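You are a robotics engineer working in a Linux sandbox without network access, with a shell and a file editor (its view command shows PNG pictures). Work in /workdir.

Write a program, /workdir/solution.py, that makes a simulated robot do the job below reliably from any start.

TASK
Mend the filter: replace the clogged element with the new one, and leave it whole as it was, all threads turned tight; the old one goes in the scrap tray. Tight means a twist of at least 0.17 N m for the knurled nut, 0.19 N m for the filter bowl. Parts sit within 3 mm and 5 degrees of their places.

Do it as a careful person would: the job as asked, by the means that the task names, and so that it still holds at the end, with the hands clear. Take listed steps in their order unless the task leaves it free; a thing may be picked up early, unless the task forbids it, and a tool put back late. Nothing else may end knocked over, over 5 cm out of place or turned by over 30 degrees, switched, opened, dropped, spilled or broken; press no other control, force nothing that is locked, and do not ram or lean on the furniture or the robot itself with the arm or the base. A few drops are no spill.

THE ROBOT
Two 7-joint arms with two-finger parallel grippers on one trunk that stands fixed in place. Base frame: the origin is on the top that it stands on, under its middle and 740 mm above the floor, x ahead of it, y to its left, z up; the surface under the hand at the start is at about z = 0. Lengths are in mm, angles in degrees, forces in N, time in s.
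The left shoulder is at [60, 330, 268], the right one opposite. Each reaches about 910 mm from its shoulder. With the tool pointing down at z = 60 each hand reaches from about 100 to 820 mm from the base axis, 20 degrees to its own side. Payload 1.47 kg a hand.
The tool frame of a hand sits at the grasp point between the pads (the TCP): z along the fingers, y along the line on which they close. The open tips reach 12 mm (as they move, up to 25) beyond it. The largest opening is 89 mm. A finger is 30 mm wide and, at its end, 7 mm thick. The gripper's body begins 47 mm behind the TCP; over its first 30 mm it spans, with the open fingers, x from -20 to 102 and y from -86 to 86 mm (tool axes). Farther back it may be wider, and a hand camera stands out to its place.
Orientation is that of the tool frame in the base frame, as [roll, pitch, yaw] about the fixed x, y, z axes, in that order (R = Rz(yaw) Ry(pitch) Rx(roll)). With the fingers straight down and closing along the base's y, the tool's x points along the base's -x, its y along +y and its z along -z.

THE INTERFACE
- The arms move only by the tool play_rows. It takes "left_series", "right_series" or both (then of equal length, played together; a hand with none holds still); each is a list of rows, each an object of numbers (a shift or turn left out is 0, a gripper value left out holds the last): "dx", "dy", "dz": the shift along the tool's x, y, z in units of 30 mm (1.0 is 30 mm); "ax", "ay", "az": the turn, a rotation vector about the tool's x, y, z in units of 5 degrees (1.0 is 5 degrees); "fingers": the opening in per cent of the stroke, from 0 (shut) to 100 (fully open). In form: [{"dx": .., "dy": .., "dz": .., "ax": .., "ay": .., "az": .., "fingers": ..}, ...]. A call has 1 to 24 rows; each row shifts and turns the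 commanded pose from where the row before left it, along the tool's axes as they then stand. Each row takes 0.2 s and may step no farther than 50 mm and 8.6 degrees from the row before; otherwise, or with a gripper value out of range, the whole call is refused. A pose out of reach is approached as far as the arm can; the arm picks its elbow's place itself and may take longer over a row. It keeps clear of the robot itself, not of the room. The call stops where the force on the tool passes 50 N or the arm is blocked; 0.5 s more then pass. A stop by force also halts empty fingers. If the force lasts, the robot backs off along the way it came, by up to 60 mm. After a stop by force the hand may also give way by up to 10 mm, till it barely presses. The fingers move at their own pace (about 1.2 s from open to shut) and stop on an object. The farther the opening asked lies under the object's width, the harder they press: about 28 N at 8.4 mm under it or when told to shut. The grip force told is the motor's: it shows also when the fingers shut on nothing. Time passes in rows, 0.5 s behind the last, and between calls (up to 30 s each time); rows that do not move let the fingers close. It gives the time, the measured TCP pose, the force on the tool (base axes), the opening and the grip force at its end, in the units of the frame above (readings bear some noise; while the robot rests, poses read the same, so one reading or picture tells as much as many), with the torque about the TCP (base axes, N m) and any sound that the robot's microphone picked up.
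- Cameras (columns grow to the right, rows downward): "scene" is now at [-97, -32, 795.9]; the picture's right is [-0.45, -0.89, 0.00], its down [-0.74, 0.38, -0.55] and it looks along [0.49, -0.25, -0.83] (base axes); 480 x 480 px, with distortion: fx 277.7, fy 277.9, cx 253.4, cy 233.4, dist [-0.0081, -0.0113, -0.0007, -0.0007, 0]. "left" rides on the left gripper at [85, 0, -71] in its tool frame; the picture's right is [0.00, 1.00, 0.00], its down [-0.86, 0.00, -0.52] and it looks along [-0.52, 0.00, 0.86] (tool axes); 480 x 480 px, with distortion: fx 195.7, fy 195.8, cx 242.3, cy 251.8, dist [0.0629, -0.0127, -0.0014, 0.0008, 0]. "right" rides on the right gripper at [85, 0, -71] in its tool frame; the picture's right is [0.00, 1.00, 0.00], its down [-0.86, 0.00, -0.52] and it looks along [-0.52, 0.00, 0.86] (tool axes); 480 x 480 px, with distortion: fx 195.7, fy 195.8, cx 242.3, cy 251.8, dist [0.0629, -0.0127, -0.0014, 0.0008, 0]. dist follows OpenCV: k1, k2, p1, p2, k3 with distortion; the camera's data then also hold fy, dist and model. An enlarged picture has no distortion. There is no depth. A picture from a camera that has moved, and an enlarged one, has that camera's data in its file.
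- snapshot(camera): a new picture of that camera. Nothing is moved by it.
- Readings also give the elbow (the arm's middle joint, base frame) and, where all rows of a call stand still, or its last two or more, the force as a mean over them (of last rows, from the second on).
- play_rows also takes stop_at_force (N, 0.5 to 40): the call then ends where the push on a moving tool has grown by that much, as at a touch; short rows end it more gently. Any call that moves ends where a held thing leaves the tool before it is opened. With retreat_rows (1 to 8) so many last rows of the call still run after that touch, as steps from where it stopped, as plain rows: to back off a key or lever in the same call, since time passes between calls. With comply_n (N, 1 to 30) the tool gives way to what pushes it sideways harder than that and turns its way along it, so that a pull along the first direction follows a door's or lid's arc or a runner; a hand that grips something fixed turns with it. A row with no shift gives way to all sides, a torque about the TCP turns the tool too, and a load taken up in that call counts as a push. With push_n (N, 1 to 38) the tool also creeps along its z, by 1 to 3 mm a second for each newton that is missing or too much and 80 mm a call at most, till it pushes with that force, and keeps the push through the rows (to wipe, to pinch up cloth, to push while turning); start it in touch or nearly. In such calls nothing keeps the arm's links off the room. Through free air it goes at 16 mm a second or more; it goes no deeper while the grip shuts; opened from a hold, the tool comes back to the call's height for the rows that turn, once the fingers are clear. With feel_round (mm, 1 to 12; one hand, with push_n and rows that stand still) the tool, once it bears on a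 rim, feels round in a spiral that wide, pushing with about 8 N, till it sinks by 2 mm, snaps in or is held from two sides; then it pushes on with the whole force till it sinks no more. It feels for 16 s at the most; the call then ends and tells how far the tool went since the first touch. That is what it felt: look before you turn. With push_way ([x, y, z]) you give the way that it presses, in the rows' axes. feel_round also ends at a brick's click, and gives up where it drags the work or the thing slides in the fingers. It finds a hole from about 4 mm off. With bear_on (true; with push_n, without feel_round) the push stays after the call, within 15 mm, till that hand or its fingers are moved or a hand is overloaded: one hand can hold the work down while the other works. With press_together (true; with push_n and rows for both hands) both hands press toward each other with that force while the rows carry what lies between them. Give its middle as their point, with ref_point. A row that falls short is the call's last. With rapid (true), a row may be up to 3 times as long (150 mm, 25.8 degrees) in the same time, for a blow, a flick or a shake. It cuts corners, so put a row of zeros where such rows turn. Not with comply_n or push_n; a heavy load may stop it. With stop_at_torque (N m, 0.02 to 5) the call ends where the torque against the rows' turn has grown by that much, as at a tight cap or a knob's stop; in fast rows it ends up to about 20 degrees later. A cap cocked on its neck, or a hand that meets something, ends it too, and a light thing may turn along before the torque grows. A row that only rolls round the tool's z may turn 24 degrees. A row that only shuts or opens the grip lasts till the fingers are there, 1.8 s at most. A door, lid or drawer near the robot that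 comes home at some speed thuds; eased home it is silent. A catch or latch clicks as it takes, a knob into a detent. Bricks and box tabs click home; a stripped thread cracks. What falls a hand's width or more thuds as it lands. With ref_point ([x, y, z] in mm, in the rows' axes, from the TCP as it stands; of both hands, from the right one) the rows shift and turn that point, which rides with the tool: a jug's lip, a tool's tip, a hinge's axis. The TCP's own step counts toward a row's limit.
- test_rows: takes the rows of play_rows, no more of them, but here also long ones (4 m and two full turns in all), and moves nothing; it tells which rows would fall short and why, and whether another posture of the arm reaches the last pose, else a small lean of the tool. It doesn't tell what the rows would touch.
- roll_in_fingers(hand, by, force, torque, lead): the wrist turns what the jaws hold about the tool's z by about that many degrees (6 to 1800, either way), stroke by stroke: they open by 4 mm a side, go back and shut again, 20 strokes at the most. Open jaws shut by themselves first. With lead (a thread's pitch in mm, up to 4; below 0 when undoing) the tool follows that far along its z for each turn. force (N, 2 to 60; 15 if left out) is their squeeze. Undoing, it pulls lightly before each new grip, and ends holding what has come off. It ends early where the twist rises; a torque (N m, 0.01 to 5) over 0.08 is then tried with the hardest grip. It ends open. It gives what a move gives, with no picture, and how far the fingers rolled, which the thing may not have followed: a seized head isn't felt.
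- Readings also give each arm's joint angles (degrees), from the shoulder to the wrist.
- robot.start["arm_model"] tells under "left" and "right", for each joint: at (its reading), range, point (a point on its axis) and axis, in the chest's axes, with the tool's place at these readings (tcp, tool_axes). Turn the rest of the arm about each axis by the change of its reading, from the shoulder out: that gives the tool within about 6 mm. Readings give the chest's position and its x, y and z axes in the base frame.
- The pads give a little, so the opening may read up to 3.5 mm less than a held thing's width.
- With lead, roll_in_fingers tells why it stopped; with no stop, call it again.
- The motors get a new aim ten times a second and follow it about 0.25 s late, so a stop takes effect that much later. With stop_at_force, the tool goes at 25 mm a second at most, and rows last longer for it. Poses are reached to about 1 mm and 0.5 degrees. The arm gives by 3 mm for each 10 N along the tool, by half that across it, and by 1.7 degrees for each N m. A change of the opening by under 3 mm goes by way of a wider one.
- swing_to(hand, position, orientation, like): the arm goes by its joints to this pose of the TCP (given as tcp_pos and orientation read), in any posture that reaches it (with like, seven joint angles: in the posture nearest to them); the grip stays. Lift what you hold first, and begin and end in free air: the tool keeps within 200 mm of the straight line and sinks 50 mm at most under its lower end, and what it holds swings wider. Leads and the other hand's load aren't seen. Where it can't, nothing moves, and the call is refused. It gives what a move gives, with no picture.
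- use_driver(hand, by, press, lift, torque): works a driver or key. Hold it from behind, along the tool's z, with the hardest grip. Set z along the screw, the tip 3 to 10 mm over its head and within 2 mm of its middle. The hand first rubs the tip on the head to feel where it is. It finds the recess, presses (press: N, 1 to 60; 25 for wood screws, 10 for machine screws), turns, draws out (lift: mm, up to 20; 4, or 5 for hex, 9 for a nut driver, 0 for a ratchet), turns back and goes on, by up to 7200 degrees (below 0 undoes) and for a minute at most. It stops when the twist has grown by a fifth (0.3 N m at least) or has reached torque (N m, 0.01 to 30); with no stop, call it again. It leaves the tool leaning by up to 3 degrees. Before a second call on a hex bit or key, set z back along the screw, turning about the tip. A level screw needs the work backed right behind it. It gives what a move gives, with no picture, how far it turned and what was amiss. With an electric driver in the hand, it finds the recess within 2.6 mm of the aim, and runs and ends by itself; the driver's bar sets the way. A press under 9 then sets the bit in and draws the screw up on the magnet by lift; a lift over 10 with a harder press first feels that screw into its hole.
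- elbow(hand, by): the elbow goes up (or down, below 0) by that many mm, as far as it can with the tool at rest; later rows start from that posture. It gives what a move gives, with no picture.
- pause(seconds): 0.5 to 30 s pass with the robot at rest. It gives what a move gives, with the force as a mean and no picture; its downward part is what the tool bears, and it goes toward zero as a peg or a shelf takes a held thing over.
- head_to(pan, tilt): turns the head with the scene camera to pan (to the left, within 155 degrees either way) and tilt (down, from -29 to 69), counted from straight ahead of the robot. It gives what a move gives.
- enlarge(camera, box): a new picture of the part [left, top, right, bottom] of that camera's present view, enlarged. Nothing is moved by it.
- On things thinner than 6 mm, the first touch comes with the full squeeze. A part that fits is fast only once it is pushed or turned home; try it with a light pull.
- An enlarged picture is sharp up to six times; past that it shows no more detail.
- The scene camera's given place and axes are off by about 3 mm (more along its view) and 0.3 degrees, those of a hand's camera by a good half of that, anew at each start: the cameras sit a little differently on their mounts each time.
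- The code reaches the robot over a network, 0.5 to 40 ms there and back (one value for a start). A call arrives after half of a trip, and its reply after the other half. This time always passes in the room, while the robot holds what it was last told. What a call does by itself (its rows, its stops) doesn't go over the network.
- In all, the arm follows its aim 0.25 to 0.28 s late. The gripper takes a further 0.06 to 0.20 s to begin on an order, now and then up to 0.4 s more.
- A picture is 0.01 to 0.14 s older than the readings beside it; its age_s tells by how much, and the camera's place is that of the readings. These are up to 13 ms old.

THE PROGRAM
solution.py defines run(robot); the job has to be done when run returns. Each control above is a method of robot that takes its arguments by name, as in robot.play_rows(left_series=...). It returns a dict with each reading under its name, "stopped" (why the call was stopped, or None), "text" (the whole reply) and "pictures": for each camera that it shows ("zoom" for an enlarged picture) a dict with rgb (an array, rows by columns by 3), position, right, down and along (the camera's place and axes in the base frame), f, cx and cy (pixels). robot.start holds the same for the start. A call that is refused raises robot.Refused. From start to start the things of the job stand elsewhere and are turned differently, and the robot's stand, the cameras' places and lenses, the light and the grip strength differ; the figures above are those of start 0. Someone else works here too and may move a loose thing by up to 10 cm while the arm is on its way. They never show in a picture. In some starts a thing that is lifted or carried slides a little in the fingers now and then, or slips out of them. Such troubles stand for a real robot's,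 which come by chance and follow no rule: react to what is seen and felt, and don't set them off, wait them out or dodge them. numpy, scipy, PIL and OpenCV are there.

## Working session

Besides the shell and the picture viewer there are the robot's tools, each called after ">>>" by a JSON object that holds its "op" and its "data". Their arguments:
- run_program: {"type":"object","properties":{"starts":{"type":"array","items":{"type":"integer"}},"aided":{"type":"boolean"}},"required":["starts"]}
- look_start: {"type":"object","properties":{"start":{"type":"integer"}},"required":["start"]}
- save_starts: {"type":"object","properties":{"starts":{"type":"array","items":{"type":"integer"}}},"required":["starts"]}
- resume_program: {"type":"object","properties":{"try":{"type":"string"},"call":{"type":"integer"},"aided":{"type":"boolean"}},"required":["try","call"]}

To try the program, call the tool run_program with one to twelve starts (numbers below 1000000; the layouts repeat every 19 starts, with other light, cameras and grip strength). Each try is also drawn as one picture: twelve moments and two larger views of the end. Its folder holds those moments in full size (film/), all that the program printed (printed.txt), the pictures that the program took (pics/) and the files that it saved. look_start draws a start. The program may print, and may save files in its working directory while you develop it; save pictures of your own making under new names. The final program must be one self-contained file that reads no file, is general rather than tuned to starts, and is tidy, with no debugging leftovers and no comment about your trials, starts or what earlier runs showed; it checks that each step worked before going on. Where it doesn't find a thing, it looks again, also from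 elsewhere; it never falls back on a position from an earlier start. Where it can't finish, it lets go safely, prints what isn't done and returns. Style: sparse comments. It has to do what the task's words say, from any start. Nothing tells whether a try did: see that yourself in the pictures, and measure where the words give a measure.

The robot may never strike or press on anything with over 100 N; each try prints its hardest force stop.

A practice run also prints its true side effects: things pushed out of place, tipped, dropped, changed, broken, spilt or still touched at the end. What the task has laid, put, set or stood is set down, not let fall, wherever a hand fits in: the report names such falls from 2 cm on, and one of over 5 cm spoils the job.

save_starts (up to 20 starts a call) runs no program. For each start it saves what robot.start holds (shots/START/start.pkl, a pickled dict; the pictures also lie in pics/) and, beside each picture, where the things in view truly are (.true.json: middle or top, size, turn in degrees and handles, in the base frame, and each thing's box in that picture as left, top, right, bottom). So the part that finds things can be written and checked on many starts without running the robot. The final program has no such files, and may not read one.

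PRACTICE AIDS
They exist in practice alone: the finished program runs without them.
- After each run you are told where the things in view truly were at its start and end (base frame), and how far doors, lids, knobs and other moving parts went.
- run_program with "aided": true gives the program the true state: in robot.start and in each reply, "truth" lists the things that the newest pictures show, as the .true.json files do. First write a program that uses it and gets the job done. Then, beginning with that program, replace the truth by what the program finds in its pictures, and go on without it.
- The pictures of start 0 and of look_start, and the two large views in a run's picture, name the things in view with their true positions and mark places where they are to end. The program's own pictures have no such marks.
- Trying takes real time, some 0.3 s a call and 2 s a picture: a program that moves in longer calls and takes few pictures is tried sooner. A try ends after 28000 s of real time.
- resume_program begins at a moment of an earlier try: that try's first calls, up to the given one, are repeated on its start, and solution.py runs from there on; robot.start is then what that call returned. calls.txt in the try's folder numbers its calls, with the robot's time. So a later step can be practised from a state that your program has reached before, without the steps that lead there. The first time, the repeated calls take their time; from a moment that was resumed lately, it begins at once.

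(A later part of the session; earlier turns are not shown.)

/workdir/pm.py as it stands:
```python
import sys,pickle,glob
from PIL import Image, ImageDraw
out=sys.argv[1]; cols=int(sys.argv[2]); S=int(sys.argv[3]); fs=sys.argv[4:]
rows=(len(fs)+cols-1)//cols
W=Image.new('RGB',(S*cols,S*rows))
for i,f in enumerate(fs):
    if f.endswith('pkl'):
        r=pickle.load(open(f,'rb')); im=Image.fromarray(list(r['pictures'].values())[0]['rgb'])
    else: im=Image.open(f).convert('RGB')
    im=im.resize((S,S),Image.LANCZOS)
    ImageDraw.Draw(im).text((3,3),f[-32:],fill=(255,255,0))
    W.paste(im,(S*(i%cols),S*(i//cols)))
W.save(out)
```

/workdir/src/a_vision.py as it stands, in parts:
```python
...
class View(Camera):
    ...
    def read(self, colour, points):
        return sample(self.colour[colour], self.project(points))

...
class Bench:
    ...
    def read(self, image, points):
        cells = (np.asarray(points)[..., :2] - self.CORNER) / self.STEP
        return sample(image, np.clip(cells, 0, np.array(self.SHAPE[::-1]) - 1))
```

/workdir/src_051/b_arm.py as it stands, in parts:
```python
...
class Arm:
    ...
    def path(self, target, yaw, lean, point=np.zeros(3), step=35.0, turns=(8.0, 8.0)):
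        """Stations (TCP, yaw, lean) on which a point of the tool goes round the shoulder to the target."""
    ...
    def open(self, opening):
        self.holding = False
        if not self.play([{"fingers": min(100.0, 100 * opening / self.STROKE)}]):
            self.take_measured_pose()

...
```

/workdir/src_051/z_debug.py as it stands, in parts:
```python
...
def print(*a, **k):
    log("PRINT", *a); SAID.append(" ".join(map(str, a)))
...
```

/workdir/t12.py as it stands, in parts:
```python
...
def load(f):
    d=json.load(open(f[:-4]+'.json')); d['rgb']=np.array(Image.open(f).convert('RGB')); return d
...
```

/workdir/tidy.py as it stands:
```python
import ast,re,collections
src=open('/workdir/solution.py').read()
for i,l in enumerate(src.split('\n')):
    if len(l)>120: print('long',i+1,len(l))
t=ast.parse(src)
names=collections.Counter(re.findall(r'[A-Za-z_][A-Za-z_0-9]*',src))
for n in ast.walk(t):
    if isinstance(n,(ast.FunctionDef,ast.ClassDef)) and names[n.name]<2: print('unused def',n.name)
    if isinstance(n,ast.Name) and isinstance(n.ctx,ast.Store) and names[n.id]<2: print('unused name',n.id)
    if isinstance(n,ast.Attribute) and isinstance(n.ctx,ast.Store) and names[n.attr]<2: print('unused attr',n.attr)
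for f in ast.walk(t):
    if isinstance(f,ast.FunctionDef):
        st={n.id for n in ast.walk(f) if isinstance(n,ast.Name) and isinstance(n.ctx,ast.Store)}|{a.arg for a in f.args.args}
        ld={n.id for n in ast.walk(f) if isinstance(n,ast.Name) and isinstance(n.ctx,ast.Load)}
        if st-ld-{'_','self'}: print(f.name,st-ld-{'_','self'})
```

>>> {"op": "run_program", "data": {"starts": [4104,5200,5201,5202,5203,5204,5205,5206,5207,5208,5209,5210], "aided": false}}

```text
start 4104: the program ran to its end; ended at 735 s after 487 calls; force stops 0; side effects: none; picture: runs/051_start4104/film.png
truly, at the start (base frame, mm): new element middle [438.0, -54.0, 25.0], turned 176.0 degrees; blue end disc middle [335.0, -205.0, 89.0], turned -90.0 degrees; knurled nut middle [335.0, -205.0, 101.0], turned -90.0 degrees; filter bowl middle [335.0, -205.0, 77.0], turned -90.0 degrees; clogged element middle [335.0, -205.0, 59.0], turned -90.0 degrees; scrap tray top [325.0, -395.0, 4.0], turned -90.0 degrees; scrap tray middle [325.0, -395.0, 15.0], turned -90.0 degrees; leaflet middle [596.0, -171.0, 133.0], turned -88.0 degrees; yellow plug middle [367.0, 199.0, 6.0], turned -180.0 degrees
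truly, at the end (base frame, mm): new element middle [334.0, -205.0, 59.0], turned 149.0 degrees; blue end disc middle [334.0, -205.0, 88.0], turned -40.0 degrees; knurled nut middle [335.0, -205.0, 100.0], turned -24.0 degrees; filter bowl middle [335.0, -205.0, 77.0], turned -11.0 degrees; clogged element middle [326.0, -396.0, 29.0], turned -118.0 degrees; scrap tray top [325.0, -395.0, 4.0], turned -90.0 degrees; scrap tray middle [325.0, -395.0, 15.0], turned -90.0 degrees; leaflet middle [596.0, -171.0, 133.0], turned -88.0 degrees; blue plug middle [331.0, 299.0, 7.0], turned -180.0 degrees; wiring chart middle [624.0, 465.0, 133.0], turned -90.0 degrees; yellow plug middle [367.0, 199.0, 6.0], turned -180.0 degrees; purple plug middle [296.0, 251.0, 7.0], turned -180.0 degrees; red plug middle [262.0, 281.0, 6.0], turned 180.0 degrees
The filter is mended.

start 5200: the program ran to its end; ended at 778 s after 510 calls; force stops 0; side effects: none; picture: runs/051_start5200/film.png
truly, at the start (base frame, mm): new element middle [174.0, -181.0, 25.0], turned -166.0 degrees; blue end disc middle [285.0, -155.0, 89.0], turned -90.0 degrees; knurled nut middle [285.0, -155.0, 101.0], turned -90.0 degrees; filter bowl middle [285.0, -155.0, 77.0], turned -90.0 degrees; clogged element middle [285.0, -155.0, 59.0], turned -90.0 degrees; scrap tray top [275.0, -345.0, 4.0], turned -90.0 degrees; leaflet middle [515.0, -187.0, 133.0], turned -104.0 degrees; scrap tray middle [275.0, -345.0, 15.0], turned -90.0 degrees; yellow plug middle [317.0, 249.0, 6.0], turned -180.0 degrees
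truly, at the end (base frame, mm): new element middle [285.0, -155.0, 59.0], turned -146.0 degrees; blue end disc middle [285.0, -155.0, 88.0], turned -90.0 degrees; knurled nut middle [285.0, -155.0, 100.0], turned -13.0 degrees; filter bowl middle [285.0, -155.0, 77.0], turned -6.0 degrees; clogged element middle [280.0, -345.0, 29.0], turned -132.0 degrees; scrap tray top [276.0, -345.0, 4.0], turned -90.0 degrees; leaflet middle [515.0, -187.0, 133.0], turned -104.0 degrees; scrap tray middle [276.0, -345.0, 15.0], turned -90.0 degrees; wiring chart middle [574.0, 515.0, 133.0], turned -90.0 degrees; yellow plug middle [317.0, 249.0, 6.0], turned -180.0 degrees; blue plug middle [281.0, 349.0, 7.0], turned -180.0 degrees; purple plug middle [246.0, 301.0, 7.0], turned -180.0 degrees
Trying again: the part slipped out of the fingers.
The filter is mended.

start 5201: the program ran to its end; ended at 755 s after 509 calls; force stops 0; side effects: none; picture: runs/051_start5201/film.png
truly, at the start (base frame, mm): new element middle [360.0, -105.0, 25.0], turned 48.0 degrees; blue end disc middle [335.0, -205.0, 89.0], turned -90.0 degrees; knurled nut middle [335.0, -205.0, 101.0], turned -90.0 degrees; filter bowl middle [335.0, -205.0, 77.0], turned -90.0 degrees; clogged element middle [335.0, -205.0, 59.0], turned -90.0 degrees; scrap tray top [325.0, -395.0, 4.0], turned -90.0 degrees; scrap tray middle [325.0, -395.0, 15.0], turned -90.0 degrees; leaflet middle [551.0, -261.0, 133.0], turned -92.0 degrees; yellow plug middle [367.0, 199.0, 6.0], turned -180.0 degrees; purple plug middle [296.0, 251.0, 7.0], turned -180.0 degrees; green plug middle [227.0, 221.0, 6.0], turned 180.0 degrees
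truly, at the end (base frame, mm): new element middle [335.0, -204.0, 59.0], turned 25.0 degrees; blue end disc middle [335.0, -205.0, 88.0], turned -90.0 degrees; knurled nut middle [335.0, -205.0, 100.0], turned -5.0 degrees; filter bowl middle [335.0, -205.0, 77.0], turned -14.0 degrees; clogged element middle [326.0, -395.0, 29.0], turned -118.0 degrees; scrap tray top [325.0, -395.0, 4.0], turned -90.0 degrees; leaflet middle [551.0, -261.0, 133.0], turned -92.0 degrees; scrap tray middle [325.0, -395.0, 15.0], turned -90.0 degrees; blue plug middle [331.0, 299.0, 7.0], turned -180.0 degrees; wiring chart middle [624.0, 465.0, 133.0], turned -90.0 degrees; yellow plug middle [367.0, 199.0, 6.0], turned -180.0 degrees; purple plug middle [296.0, 251.0, 7.0], turned -180.0 degrees; red plug middle [262.0, 281.0, 6.0], turned 180.0 degrees
Trying again: the fingers missed the knurled nut.
The filter is mended.

start 5202: the program ran to its end; ended at 758 s after 496 calls; force stops 0; side effects: none; picture: runs/051_start5202/film.png
truly, at the start (base frame, mm): new element middle [222.0, -243.0, 25.0], turned 54.0 degrees; blue end disc middle [285.0, -155.0, 89.0], turned -90.0 degrees; knurled nut middle [285.0, -155.0, 101.0], turned -90.0 degrees; filter bowl middle [285.0, -155.0, 77.0], turned -90.0 degrees; clogged element middle [285.0, -155.0, 59.0], turned -90.0 degrees; scrap tray top [275.0, -345.0, 4.0], turned -90.0 degrees; leaflet middle [491.0, -113.0, 133.0], turned -99.0 degrees; scrap tray middle [275.0, -345.0, 15.0], turned -90.0 degrees; yellow plug middle [317.0, 249.0, 6.0], turned -180.0 degrees
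truly, at the end (base frame, mm): new element middle [285.0, -156.0, 59.0], turned 114.0 degrees; blue end disc middle [285.0, -156.0, 88.0], turned -90.0 degrees; knurled nut middle [285.0, -155.0, 100.0], turned -11.0 degrees; filter bowl middle [285.0, -155.0, 77.0], turned -13.0 degrees; clogged element middle [278.0, -345.0, 29.0], turned -132.0 degrees; scrap tray top [275.0, -345.0, 4.0], turned -90.0 degrees; leaflet middle [491.0, -113.0, 133.0], turned -99.0 degrees; scrap tray middle [275.0, -345.0, 15.0], turned -90.0 degrees; wiring chart middle [574.0, 515.0, 133.0], turned -90.0 degrees; yellow plug middle [317.0, 249.0, 6.0], turned -180.0 degrees; blue plug middle [281.0, 349.0, 7.0], turned -180.0 degrees; purple plug middle [246.0, 301.0, 7.0], turned -180.0 degrees
Trying again: the filter bowl isn't where it was.
The filter is mended.

start 5203: the program ran to its end; ended at 770 s after 512 calls; force stops 0; side effects: none; picture: runs/051_start5203/film.png
truly, at the start (base frame, mm): new element middle [240.0, -38.0, 25.0], turned -85.0 degrees; blue end disc middle [285.0, -155.0, 89.0], turned -90.0 degrees; knurled nut middle [285.0, -155.0, 101.0], turned -90.0 degrees; filter bowl middle [285.0, -155.0, 77.0], turned -90.0 degrees; clogged element middle [285.0, -155.0, 59.0], turned -90.0 degrees; scrap tray top [275.0, -345.0, 4.0], turned -90.0 degrees; leaflet middle [529.0, -76.0, 133.0], turned -94.0 degrees; scrap tray middle [275.0, -345.0, 15.0], turned -90.0 degrees; yellow plug middle [317.0, 249.0, 6.0], turned -180.0 degrees
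truly, at the end (base frame, mm): new element middle [285.0, -155.0, 59.0], turned -155.0 degrees; blue end disc middle [286.0, -155.0, 88.0], turned -119.0 degrees; knurled nut middle [285.0, -155.0, 100.0], turned -13.0 degrees; filter bowl middle [285.0, -155.0, 77.0], turned -16.0 degrees; clogged element middle [279.0, -346.0, 29.0], turned -132.0 degrees; scrap tray top [275.0, -345.0, 4.0], turned -90.0 degrees; leaflet middle [529.0, -76.0, 133.0], turned -94.0 degrees; scrap tray middle [275.0, -345.0, 15.0], turned -90.0 degrees; wiring chart middle [574.0, 515.0, 133.0], turned -90.0 degrees; yellow plug middle [317.0, 249.0, 6.0], turned -180.0 degrees; blue plug middle [281.0, 349.0, 7.0], turned -180.0 degrees
Trying again: the part slipped out of the fingers.
The filter is mended.

start 5204: the program ran to its end; ended at 749 s after 490 calls; force stops 0; side effects: none; picture: runs/051_start5204/film.png
truly, at the start (base frame, mm): new element middle [220.0, -292.0, 25.0], turned 179.0 degrees; blue end disc middle [335.0, -205.0, 89.0], turned -90.0 degrees; knurled nut middle [335.0, -205.0, 101.0], turned -90.0 degrees; filter bowl middle [335.0, -205.0, 77.0], turned -90.0 degrees; clogged element middle [335.0, -205.0, 59.0], turned -90.0 degrees; scrap tray top [325.0, -395.0, 4.0], turned -90.0 degrees; scrap tray middle [325.0, -395.0, 15.0], turned -90.0 degrees; leaflet middle [537.0, -231.0, 133.0], turned -90.0 degrees; yellow plug middle [367.0, 199.0, 6.0], turned -180.0 degrees; purple plug middle [296.0, 251.0, 7.0], turned -180.0 degrees; green plug middle [227.0, 221.0, 6.0], turned 180.0 degrees
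truly, at the end (base frame, mm): new element middle [335.0, -205.0, 59.0], turned -171.0 degrees; blue end disc middle [335.0, -205.0, 88.0], turned -91.0 degrees; knurled nut middle [335.0, -205.0, 100.0], turned -27.0 degrees; filter bowl middle [335.0, -205.0, 77.0], turned -13.0 degrees; clogged element middle [327.0, -396.0, 29.0], turned -119.0 degrees; scrap tray top [325.0, -395.0, 4.0], turned -90.0 degrees; leaflet middle [537.0, -231.0, 133.0], turned -90.0 degrees; scrap tray middle [325.0, -395.0, 15.0], turned -90.0 degrees; blue plug middle [331.0, 299.0, 7.0], turned -180.0 degrees; wiring chart middle [624.0, 465.0, 133.0], turned -90.0 degrees; yellow plug middle [367.0, 199.0, 6.0], turned -180.0 degrees; purple plug middle [296.0, 251.0, 7.0], turned -180.0 degrees; red plug middle [262.0, 281.0, 6.0], turned 180.0 degrees
The filter is mended.

start 5205: the program ran to its end; ended at 746 s after 492 calls; force stops 0; side effects: none; picture: runs/051_start5205/film.png
truly, at the start (base frame, mm): new element middle [107.0, -35.0, 25.0], turned 30.0 degrees; blue end disc middle [235.0, -155.0, 89.0], turned -90.0 degrees; knurled nut middle [235.0, -155.0, 101.0], turned -90.0 degrees; filter bowl middle [235.0, -155.0, 77.0], turned -90.0 degrees; clogged element middle [235.0, -155.0, 59.0], turned -90.0 degrees; scrap tray top [225.0, -345.0, 4.0], turned -90.0 degrees; leaflet middle [453.0, -253.0, 133.0], turned -79.0 degrees; scrap tray middle [225.0, -345.0, 15.0], turned -90.0 degrees
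truly, at the end (base frame, mm): new element middle [234.0, -155.0, 59.0], turned 53.0 degrees; blue end disc middle [234.0, -155.0, 88.0], turned -102.0 degrees; knurled nut middle [235.0, -155.0, 100.0], turned -26.0 degrees; filter bowl middle [235.0, -155.0, 77.0], turned -5.0 degrees; clogged element middle [231.0, -345.0, 29.0], turned -130.0 degrees; scrap tray top [225.0, -345.0, 4.0], turned -90.0 degrees; leaflet middle [453.0, -253.0, 133.0], turned -79.0 degrees; scrap tray middle [225.0, -345.0, 15.0], turned -90.0 degrees; wiring chart middle [524.0, 515.0, 133.0], turned -90.0 degrees; yellow plug middle [267.0, 249.0, 6.0], turned -180.0 degrees
The filter is mended.

start 5206: the program ran to its end; ended at 773 s after 523 calls; force stops 0; side effects: none; picture: runs/051_start5206/film.png
truly, at the start (base frame, mm): new element middle [438.0, -54.0, 25.0], turned 176.0 degrees; blue end disc middle [335.0, -205.0, 89.0], turned -90.0 degrees; knurled nut middle [335.0, -205.0, 101.0], turned -90.0 degrees; filter bowl middle [335.0, -205.0, 77.0], turned -90.0 degrees; clogged element middle [335.0, -205.0, 59.0], turned -90.0 degrees; scrap tray top [325.0, -395.0, 4.0], turned -90.0 degrees; leaflet middle [596.0, -171.0, 133.0], turned -88.0 degrees; yellow plug middle [367.0, 199.0, 6.0], turned -180.0 degrees; scrap tray middle [325.0, -395.0, 15.0], turned -90.0 degrees; green plug middle [227.0, 221.0, 6.0], turned 180.0 degrees; purple plug middle [296.0, 251.0, 7.0], turned -180.0 degrees
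truly, at the end (base frame, mm): new element middle [335.0, -204.0, 59.0], turned 142.0 degrees; blue end disc middle [335.0, -205.0, 88.0], turned -90.0 degrees; knurled nut middle [335.0, -205.0, 100.0], turned -29.0 degrees; filter bowl middle [335.0, -205.0, 77.0], turned -20.0 degrees; clogged element middle [326.0, -396.0, 29.0], turned -109.0 degrees; scrap tray top [325.0, -395.0, 4.0], turned -90.0 degrees; scrap tray middle [325.0, -395.0, 15.0], turned -90.0 degrees; leaflet middle [596.0, -171.0, 133.0], turned -88.0 degrees; blue plug middle [331.0, 299.0, 7.0], turned -180.0 degrees; wiring chart middle [624.0, 465.0, 133.0], turned -90.0 degrees; yellow plug middle [367.0, 199.0, 6.0], turned -180.0 degrees; purple plug middle [296.0, 251.0, 7.0], turned -180.0 degrees; red plug middle [262.0, 281.0, 6.0], turned 180.0 degrees
Trying again: the new element isn't where it was.
Trying again: the part slipped out of the fingers.
The filter is mended.

start 5207: the program ran to its end; ended at 741 s after 490 calls; force stops 0; side effects: none; picture: runs/051_start5207/film.png
truly, at the start (base frame, mm): new element middle [114.0, -228.0, 25.0], turned 170.0 degrees; blue end disc middle [285.0, -155.0, 89.0], turned -90.0 degrees; knurled nut middle [285.0, -155.0, 101.0], turned -90.0 degrees; filter bowl middle [285.0, -155.0, 77.0], turned -90.0 degrees; clogged element middle [285.0, -155.0, 59.0], turned -90.0 degrees; scrap tray top [275.0, -345.0, 4.0], turned -90.0 degrees; leaflet middle [469.0, -246.0, 133.0], turned -98.0 degrees; scrap tray middle [275.0, -345.0, 15.0], turned -90.0 degrees
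truly, at the end (base frame, mm): new element middle [285.0, -155.0, 59.0], turned 157.0 degrees; blue end disc middle [285.0, -155.0, 88.0], turned -78.0 degrees; knurled nut middle [285.0, -155.0, 100.0], turned -16.0 degrees; filter bowl middle [285.0, -155.0, 77.0], turned -9.0 degrees; clogged element middle [282.0, -345.0, 29.0], turned -102.0 degrees; scrap tray top [275.0, -345.0, 4.0], turned -90.0 degrees; leaflet middle [469.0, -246.0, 133.0], turned -98.0 degrees; scrap tray middle [275.0, -345.0, 15.0], turned -90.0 degrees; wiring chart middle [574.0, 515.0, 133.0], turned -90.0 degrees; yellow plug middle [317.0, 249.0, 6.0], turned -180.0 degrees; blue plug middle [281.0, 349.0, 7.0], turned -180.0 degrees
The filter is mended.

start 5208: the program ran to its end; ended at 749 s after 491 calls; force stops 0; side effects: none; picture: runs/051_start5208/film.png
truly, at the start (base frame, mm): new element middle [88.0, -164.0, 25.0], turned 98.0 degrees; blue end disc middle [285.0, -155.0, 89.0], turned -90.0 degrees; knurled nut middle [285.0, -155.0, 101.0], turned -90.0 degrees; filter bowl middle [285.0, -155.0, 77.0], turned -90.0 degrees; clogged element middle [285.0, -155.0, 59.0], turned -90.0 degrees; scrap tray top [275.0, -345.0, 4.0], turned -90.0 degrees; leaflet middle [506.0, -111.0, 133.0], turned -97.0 degrees; scrap tray middle [275.0, -345.0, 15.0], turned -90.0 degrees; yellow plug middle [317.0, 249.0, 6.0], turned -180.0 degrees
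truly, at the end (base frame, mm): new element middle [285.0, -155.0, 59.0], turned 105.0 degrees; blue end disc middle [285.0, -155.0, 88.0], turned -90.0 degrees; knurled nut middle [285.0, -155.0, 100.0], turned -12.0 degrees; filter bowl middle [285.0, -155.0, 77.0], turned -11.0 degrees; clogged element middle [279.0, -344.0, 29.0], turned -131.0 degrees; scrap tray top [275.0, -345.0, 4.0], turned -90.0 degrees; leaflet middle [506.0, -111.0, 133.0], turned -97.0 degrees; scrap tray middle [275.0, -345.0, 15.0], turned -90.0 degrees; wiring chart middle [574.0, 515.0, 133.0], turned -90.0 degrees; yellow plug middle [317.0, 249.0, 6.0], turned -180.0 degrees; blue plug middle [281.0, 349.0, 7.0], turned -180.0 degrees
The filter is mended.

start 5209: the program ran to its end; ended at 712 s after 486 calls; force stops 0; side effects: none; picture: runs/051_start5209/film.png
truly, at the start (base frame, mm): new element middle [192.0, -163.0, 25.0], turned 160.0 degrees; blue end disc middle [335.0, -205.0, 89.0], turned -90.0 degrees; knurled nut middle [335.0, -205.0, 101.0], turned -90.0 degrees; filter bowl middle [335.0, -205.0, 77.0], turned -90.0 degrees; clogged element middle [335.0, -205.0, 59.0], turned -90.0 degrees; scrap tray top [325.0, -395.0, 4.0], turned -90.0 degrees; scrap tray middle [325.0, -395.0, 15.0], turned -90.0 degrees; leaflet middle [571.0, -177.0, 133.0], turned -82.0 degrees; yellow plug middle [367.0, 199.0, 6.0], turned -180.0 degrees
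truly, at the end (base frame, mm): new element middle [336.0, -205.0, 59.0], turned 143.0 degrees; blue end disc middle [335.0, -205.0, 88.0], turned -90.0 degrees; knurled nut middle [335.0, -205.0, 100.0], turned -15.0 degrees; filter bowl middle [335.0, -205.0, 77.0], turned -18.0 degrees; clogged element middle [327.0, -395.0, 29.0], turned -118.0 degrees; scrap tray top [325.0, -395.0, 4.0], turned -90.0 degrees; leaflet middle [571.0, -177.0, 133.0], turned -82.0 degrees; scrap tray middle [325.0, -395.0, 15.0], turned -90.0 degrees; blue plug middle [331.0, 299.0, 7.0], turned -180.0 degrees; wiring chart middle [624.0, 465.0, 133.0], turned -90.0 degrees; yellow plug middle [367.0, 199.0, 6.0], turned -180.0 degrees; purple plug middle [296.0, 251.0, 7.0], turned -180.0 degrees; red plug middle [262.0, 281.0, 6.0], turned 180.0 degrees
The filter is mended.

start 5210: the program ran to its end; ended at 760 s after 498 calls; force stops 0; side effects: none; picture: runs/051_start5210/film.png
truly, at the start (base frame, mm): new element middle [264.0, -64.0, 25.0], turned -146.0 degrees; blue end disc middle [335.0, -205.0, 89.0], turned -90.0 degrees; knurled nut middle [335.0, -205.0, 101.0], turned -90.0 degrees; filter bowl middle [335.0, -205.0, 77.0], turned -90.0 degrees; clogged element middle [335.0, -205.0, 59.0], turned -90.0 degrees; scrap tray top [325.0, -395.0, 4.0], turned -90.0 degrees; leaflet middle [511.0, -258.0, 133.0], turned -88.0 degrees; scrap tray middle [325.0, -395.0, 15.0], turned -90.0 degrees
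truly, at the end (base frame, mm): new element middle [335.0, -205.0, 59.0], turned -175.0 degrees; blue end disc middle [335.0, -205.0, 88.0], turned -121.0 degrees; knurled nut middle [335.0, -205.0, 100.0], turned 2.0 degrees; filter bowl middle [335.0, -205.0, 77.0], turned -23.0 degrees; clogged element middle [326.0, -397.0, 29.0], turned -119.0 degrees; scrap tray top [326.0, -395.0, 4.0], turned -90.0 degrees; leaflet middle [511.0, -258.0, 133.0], turned -88.0 degrees; scrap tray middle [326.0, -395.0, 15.0], turned -90.0 degrees; blue plug middle [331.0, 299.0, 7.0], turned -180.0 degrees; wiring chart middle [624.0, 465.0, 133.0], turned -90.0 degrees; yellow plug middle [367.0, 199.0, 6.0], turned -180.0 degrees; purple plug middle [296.0, 251.0, 7.0], turned -180.0 degrees; red plug middle [262.0, 281.0, 6.0], turned 180.0 degrees
The filter is mended.
```

```bash
cd /workdir && for d in runs/051*; do echo -n "${d:14}:$(grep -c roll_in $d/calls.txt) "; done; echo; python - <<'E'
import glob,re,os,json
from PIL import Image, ImageDraw
import numpy as np
rows=[]
for s in (5200,5201,5203,5206):
    fs=[f for f in sorted(glob.glob(f'/workdir/runs/051_start{s}/pics/*.png')) if int(os.path.basename(f)[:3])>195]
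    print(s,' '.join(os.path.basename(f)[:5].replace('_z','').replace('_r','R') for f in fs))
for d in sorted(glob.glob('/workdir/runs/044_*')):
    L=open(d+'/log.txt').read().split('\n'); on=False; m=0; where=None
    for l in L:
        if l.startswith('== STEP'): on='discard' in l; st=None
        if l.startswith('>> set_down'): st=True
        x=re.search(r' F (\S+) (\S+) (\S+) Tz',l)
        if on and st and x:
            f=np.linalg.norm(np.array(x.groups(),float))
            if f>m: m,where=f,x.groups()
    print(d[-9:],round(m,1),where,end='; ')
E
```

```text
4104:2 5200:2 5201:2 5202:2 5203:2 5204:2 5205:2 5206:2 5207:2 5208:2 5209:2 5210:2 
5200 206 212R 215 218 221 233 239R 242 245 247 260 266R 269 271 274 280R 285R 286 293 297 307R 308 315 319 326 329 333 340 342R 343 349 353 361 363 366 374 377R 378 383 387 396 398 401 484 487R 488 493 497 507 510 511 514 515 560
5201 207 213R 216 218 221 233 240R 243 246 248 262 267R 270 273 275 281R 286R 287 293 297 304 308 311 312 319 323R 324 330 334 343 345 349 355 358R 359 364 375R 376 382 387 396 398 401 484 487R 488 493 498 506 509 510 513 514 560
5203 207 212R 216 218 221 234 240R 243 245 248 260 267R 270 272 274 281R 287R 288 294 298 306 309 313 314 321 324R 325 332 336 344 346 350 356 359R 360 365 369 379R 380 385 390 398 400 403 486 489R 490 495 500 509 512 513 516 517 562
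5206 208 213R 216 219 221 234 239R 242 245 247 260 266R 269 271 274 280R 286R 287 293 298R 299 306 310 319 322 326 333 336R 337 342 347 355 357 360 368 371R 372 377 381 390R 391 396 400 409 411 414 497 501R 502 507 511 520 523 524 528 529 574
_start200 1.2 ('-1.2', '-0.1', '0.2'); _start208 1.4 ('-1.0', '-1.0', '0.3'); _start213 0.7 ('-0.1', '-0.6', '-0.4'); _start214 1.0 ('0.1', '1.0', '-0.3'); _start217 1.2 ('0.3', '-1.0', '0.5'); _start220 1.5 ('0.7', '0.6', '1.2'); _start221 1.1 ('0.5', '0.5', '0.9'); _start223 1.5 ('-1.1', '0.4', '0.9'); _start225 1.2 ('0.5', '0.9', '0.6'); 44_start8 1.3 ('-0.5', '1.2', '-0.2'); 
```

```bash
cd /workdir && A=runs/051_start5200/pics; B=runs/051_start5201/pics; C=runs/051_start5203/pics; D=runs/051_start5206/pics; python pm.py /tmp/r51.png 6 190 $B/359_zoom.png $B/364_zoom.png $B/375_right.png $B/376_zoom.png $B/382_zoom.png $B/387_zoom.png $A/297_zoom.png $A/307_right.png $A/308_zoom.png $C/369_zoom.png $C/379_right.png $C/380_zoom.png $D/381_zoom.png $D/390_right.png $D/391_zoom.png $D/287_zoom.png $D/293_zoom.png $D/299_zoom.png; python - <<'E'
import json
for n in ('359_zoom','364_zoom','376_zoom','382_zoom'):
    print(n,json.load(open(f'/workdir/runs/051_start5201/pics/{n}.json'))['position'])
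E
sed -n 322,334p runs/051_start5201/calls.txt | tr '\n' ';'
```

```text
359_zoom [392.8, 39.5, 284.7]
364_zoom [403.2, 28.3, 134.6]
376_zoom [405.6, -67.0, 319.7]
382_zoom [328.4, 80.2, 133.8]
322 432.0 s enlarge;323 432.9 s play_rows;324 435.0 s play_rows;325 436.6 s play_rows;326 438.1 s play_rows;327 439.2 s play_rows;328 440.3 s swing_to;329 441.4 s swing_to;330 442.7 s play_rows;331 444.9 s swing_to;332 444.9 s snapshot;333 445.0 s enlarge;334 449.1 s play_rows;
```

View /tmp/r51.png

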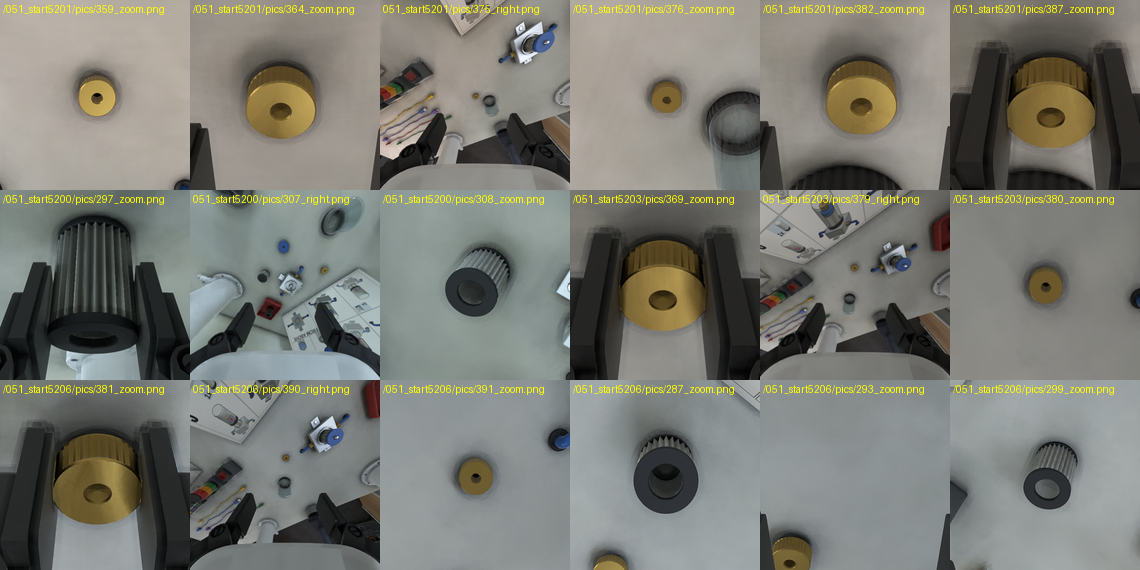

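```bash
cd /workdir && cmp solution.py solution_051.py && echo same && wc -l solution.py && python -c "import ast;ast.parse(open('solution.py').read());print('parses')" && grep -nE "open\(|pickle|truth|imwrite|\.save\(" solution.py; python tidy.py
```

```text
same
1406 solution.py
parses
625:            self.open(self.holding + 10)
689:    def open(self, opening):
1079:            arm.open(opening)
1106:            arm.open(opening)
1158:        self.arm.open(width_of(self.held) + 18)
1230:        arm.open(width_of(kind) + 12)
1379:                    self.arm.open(width_of(self.held) + 18)
```

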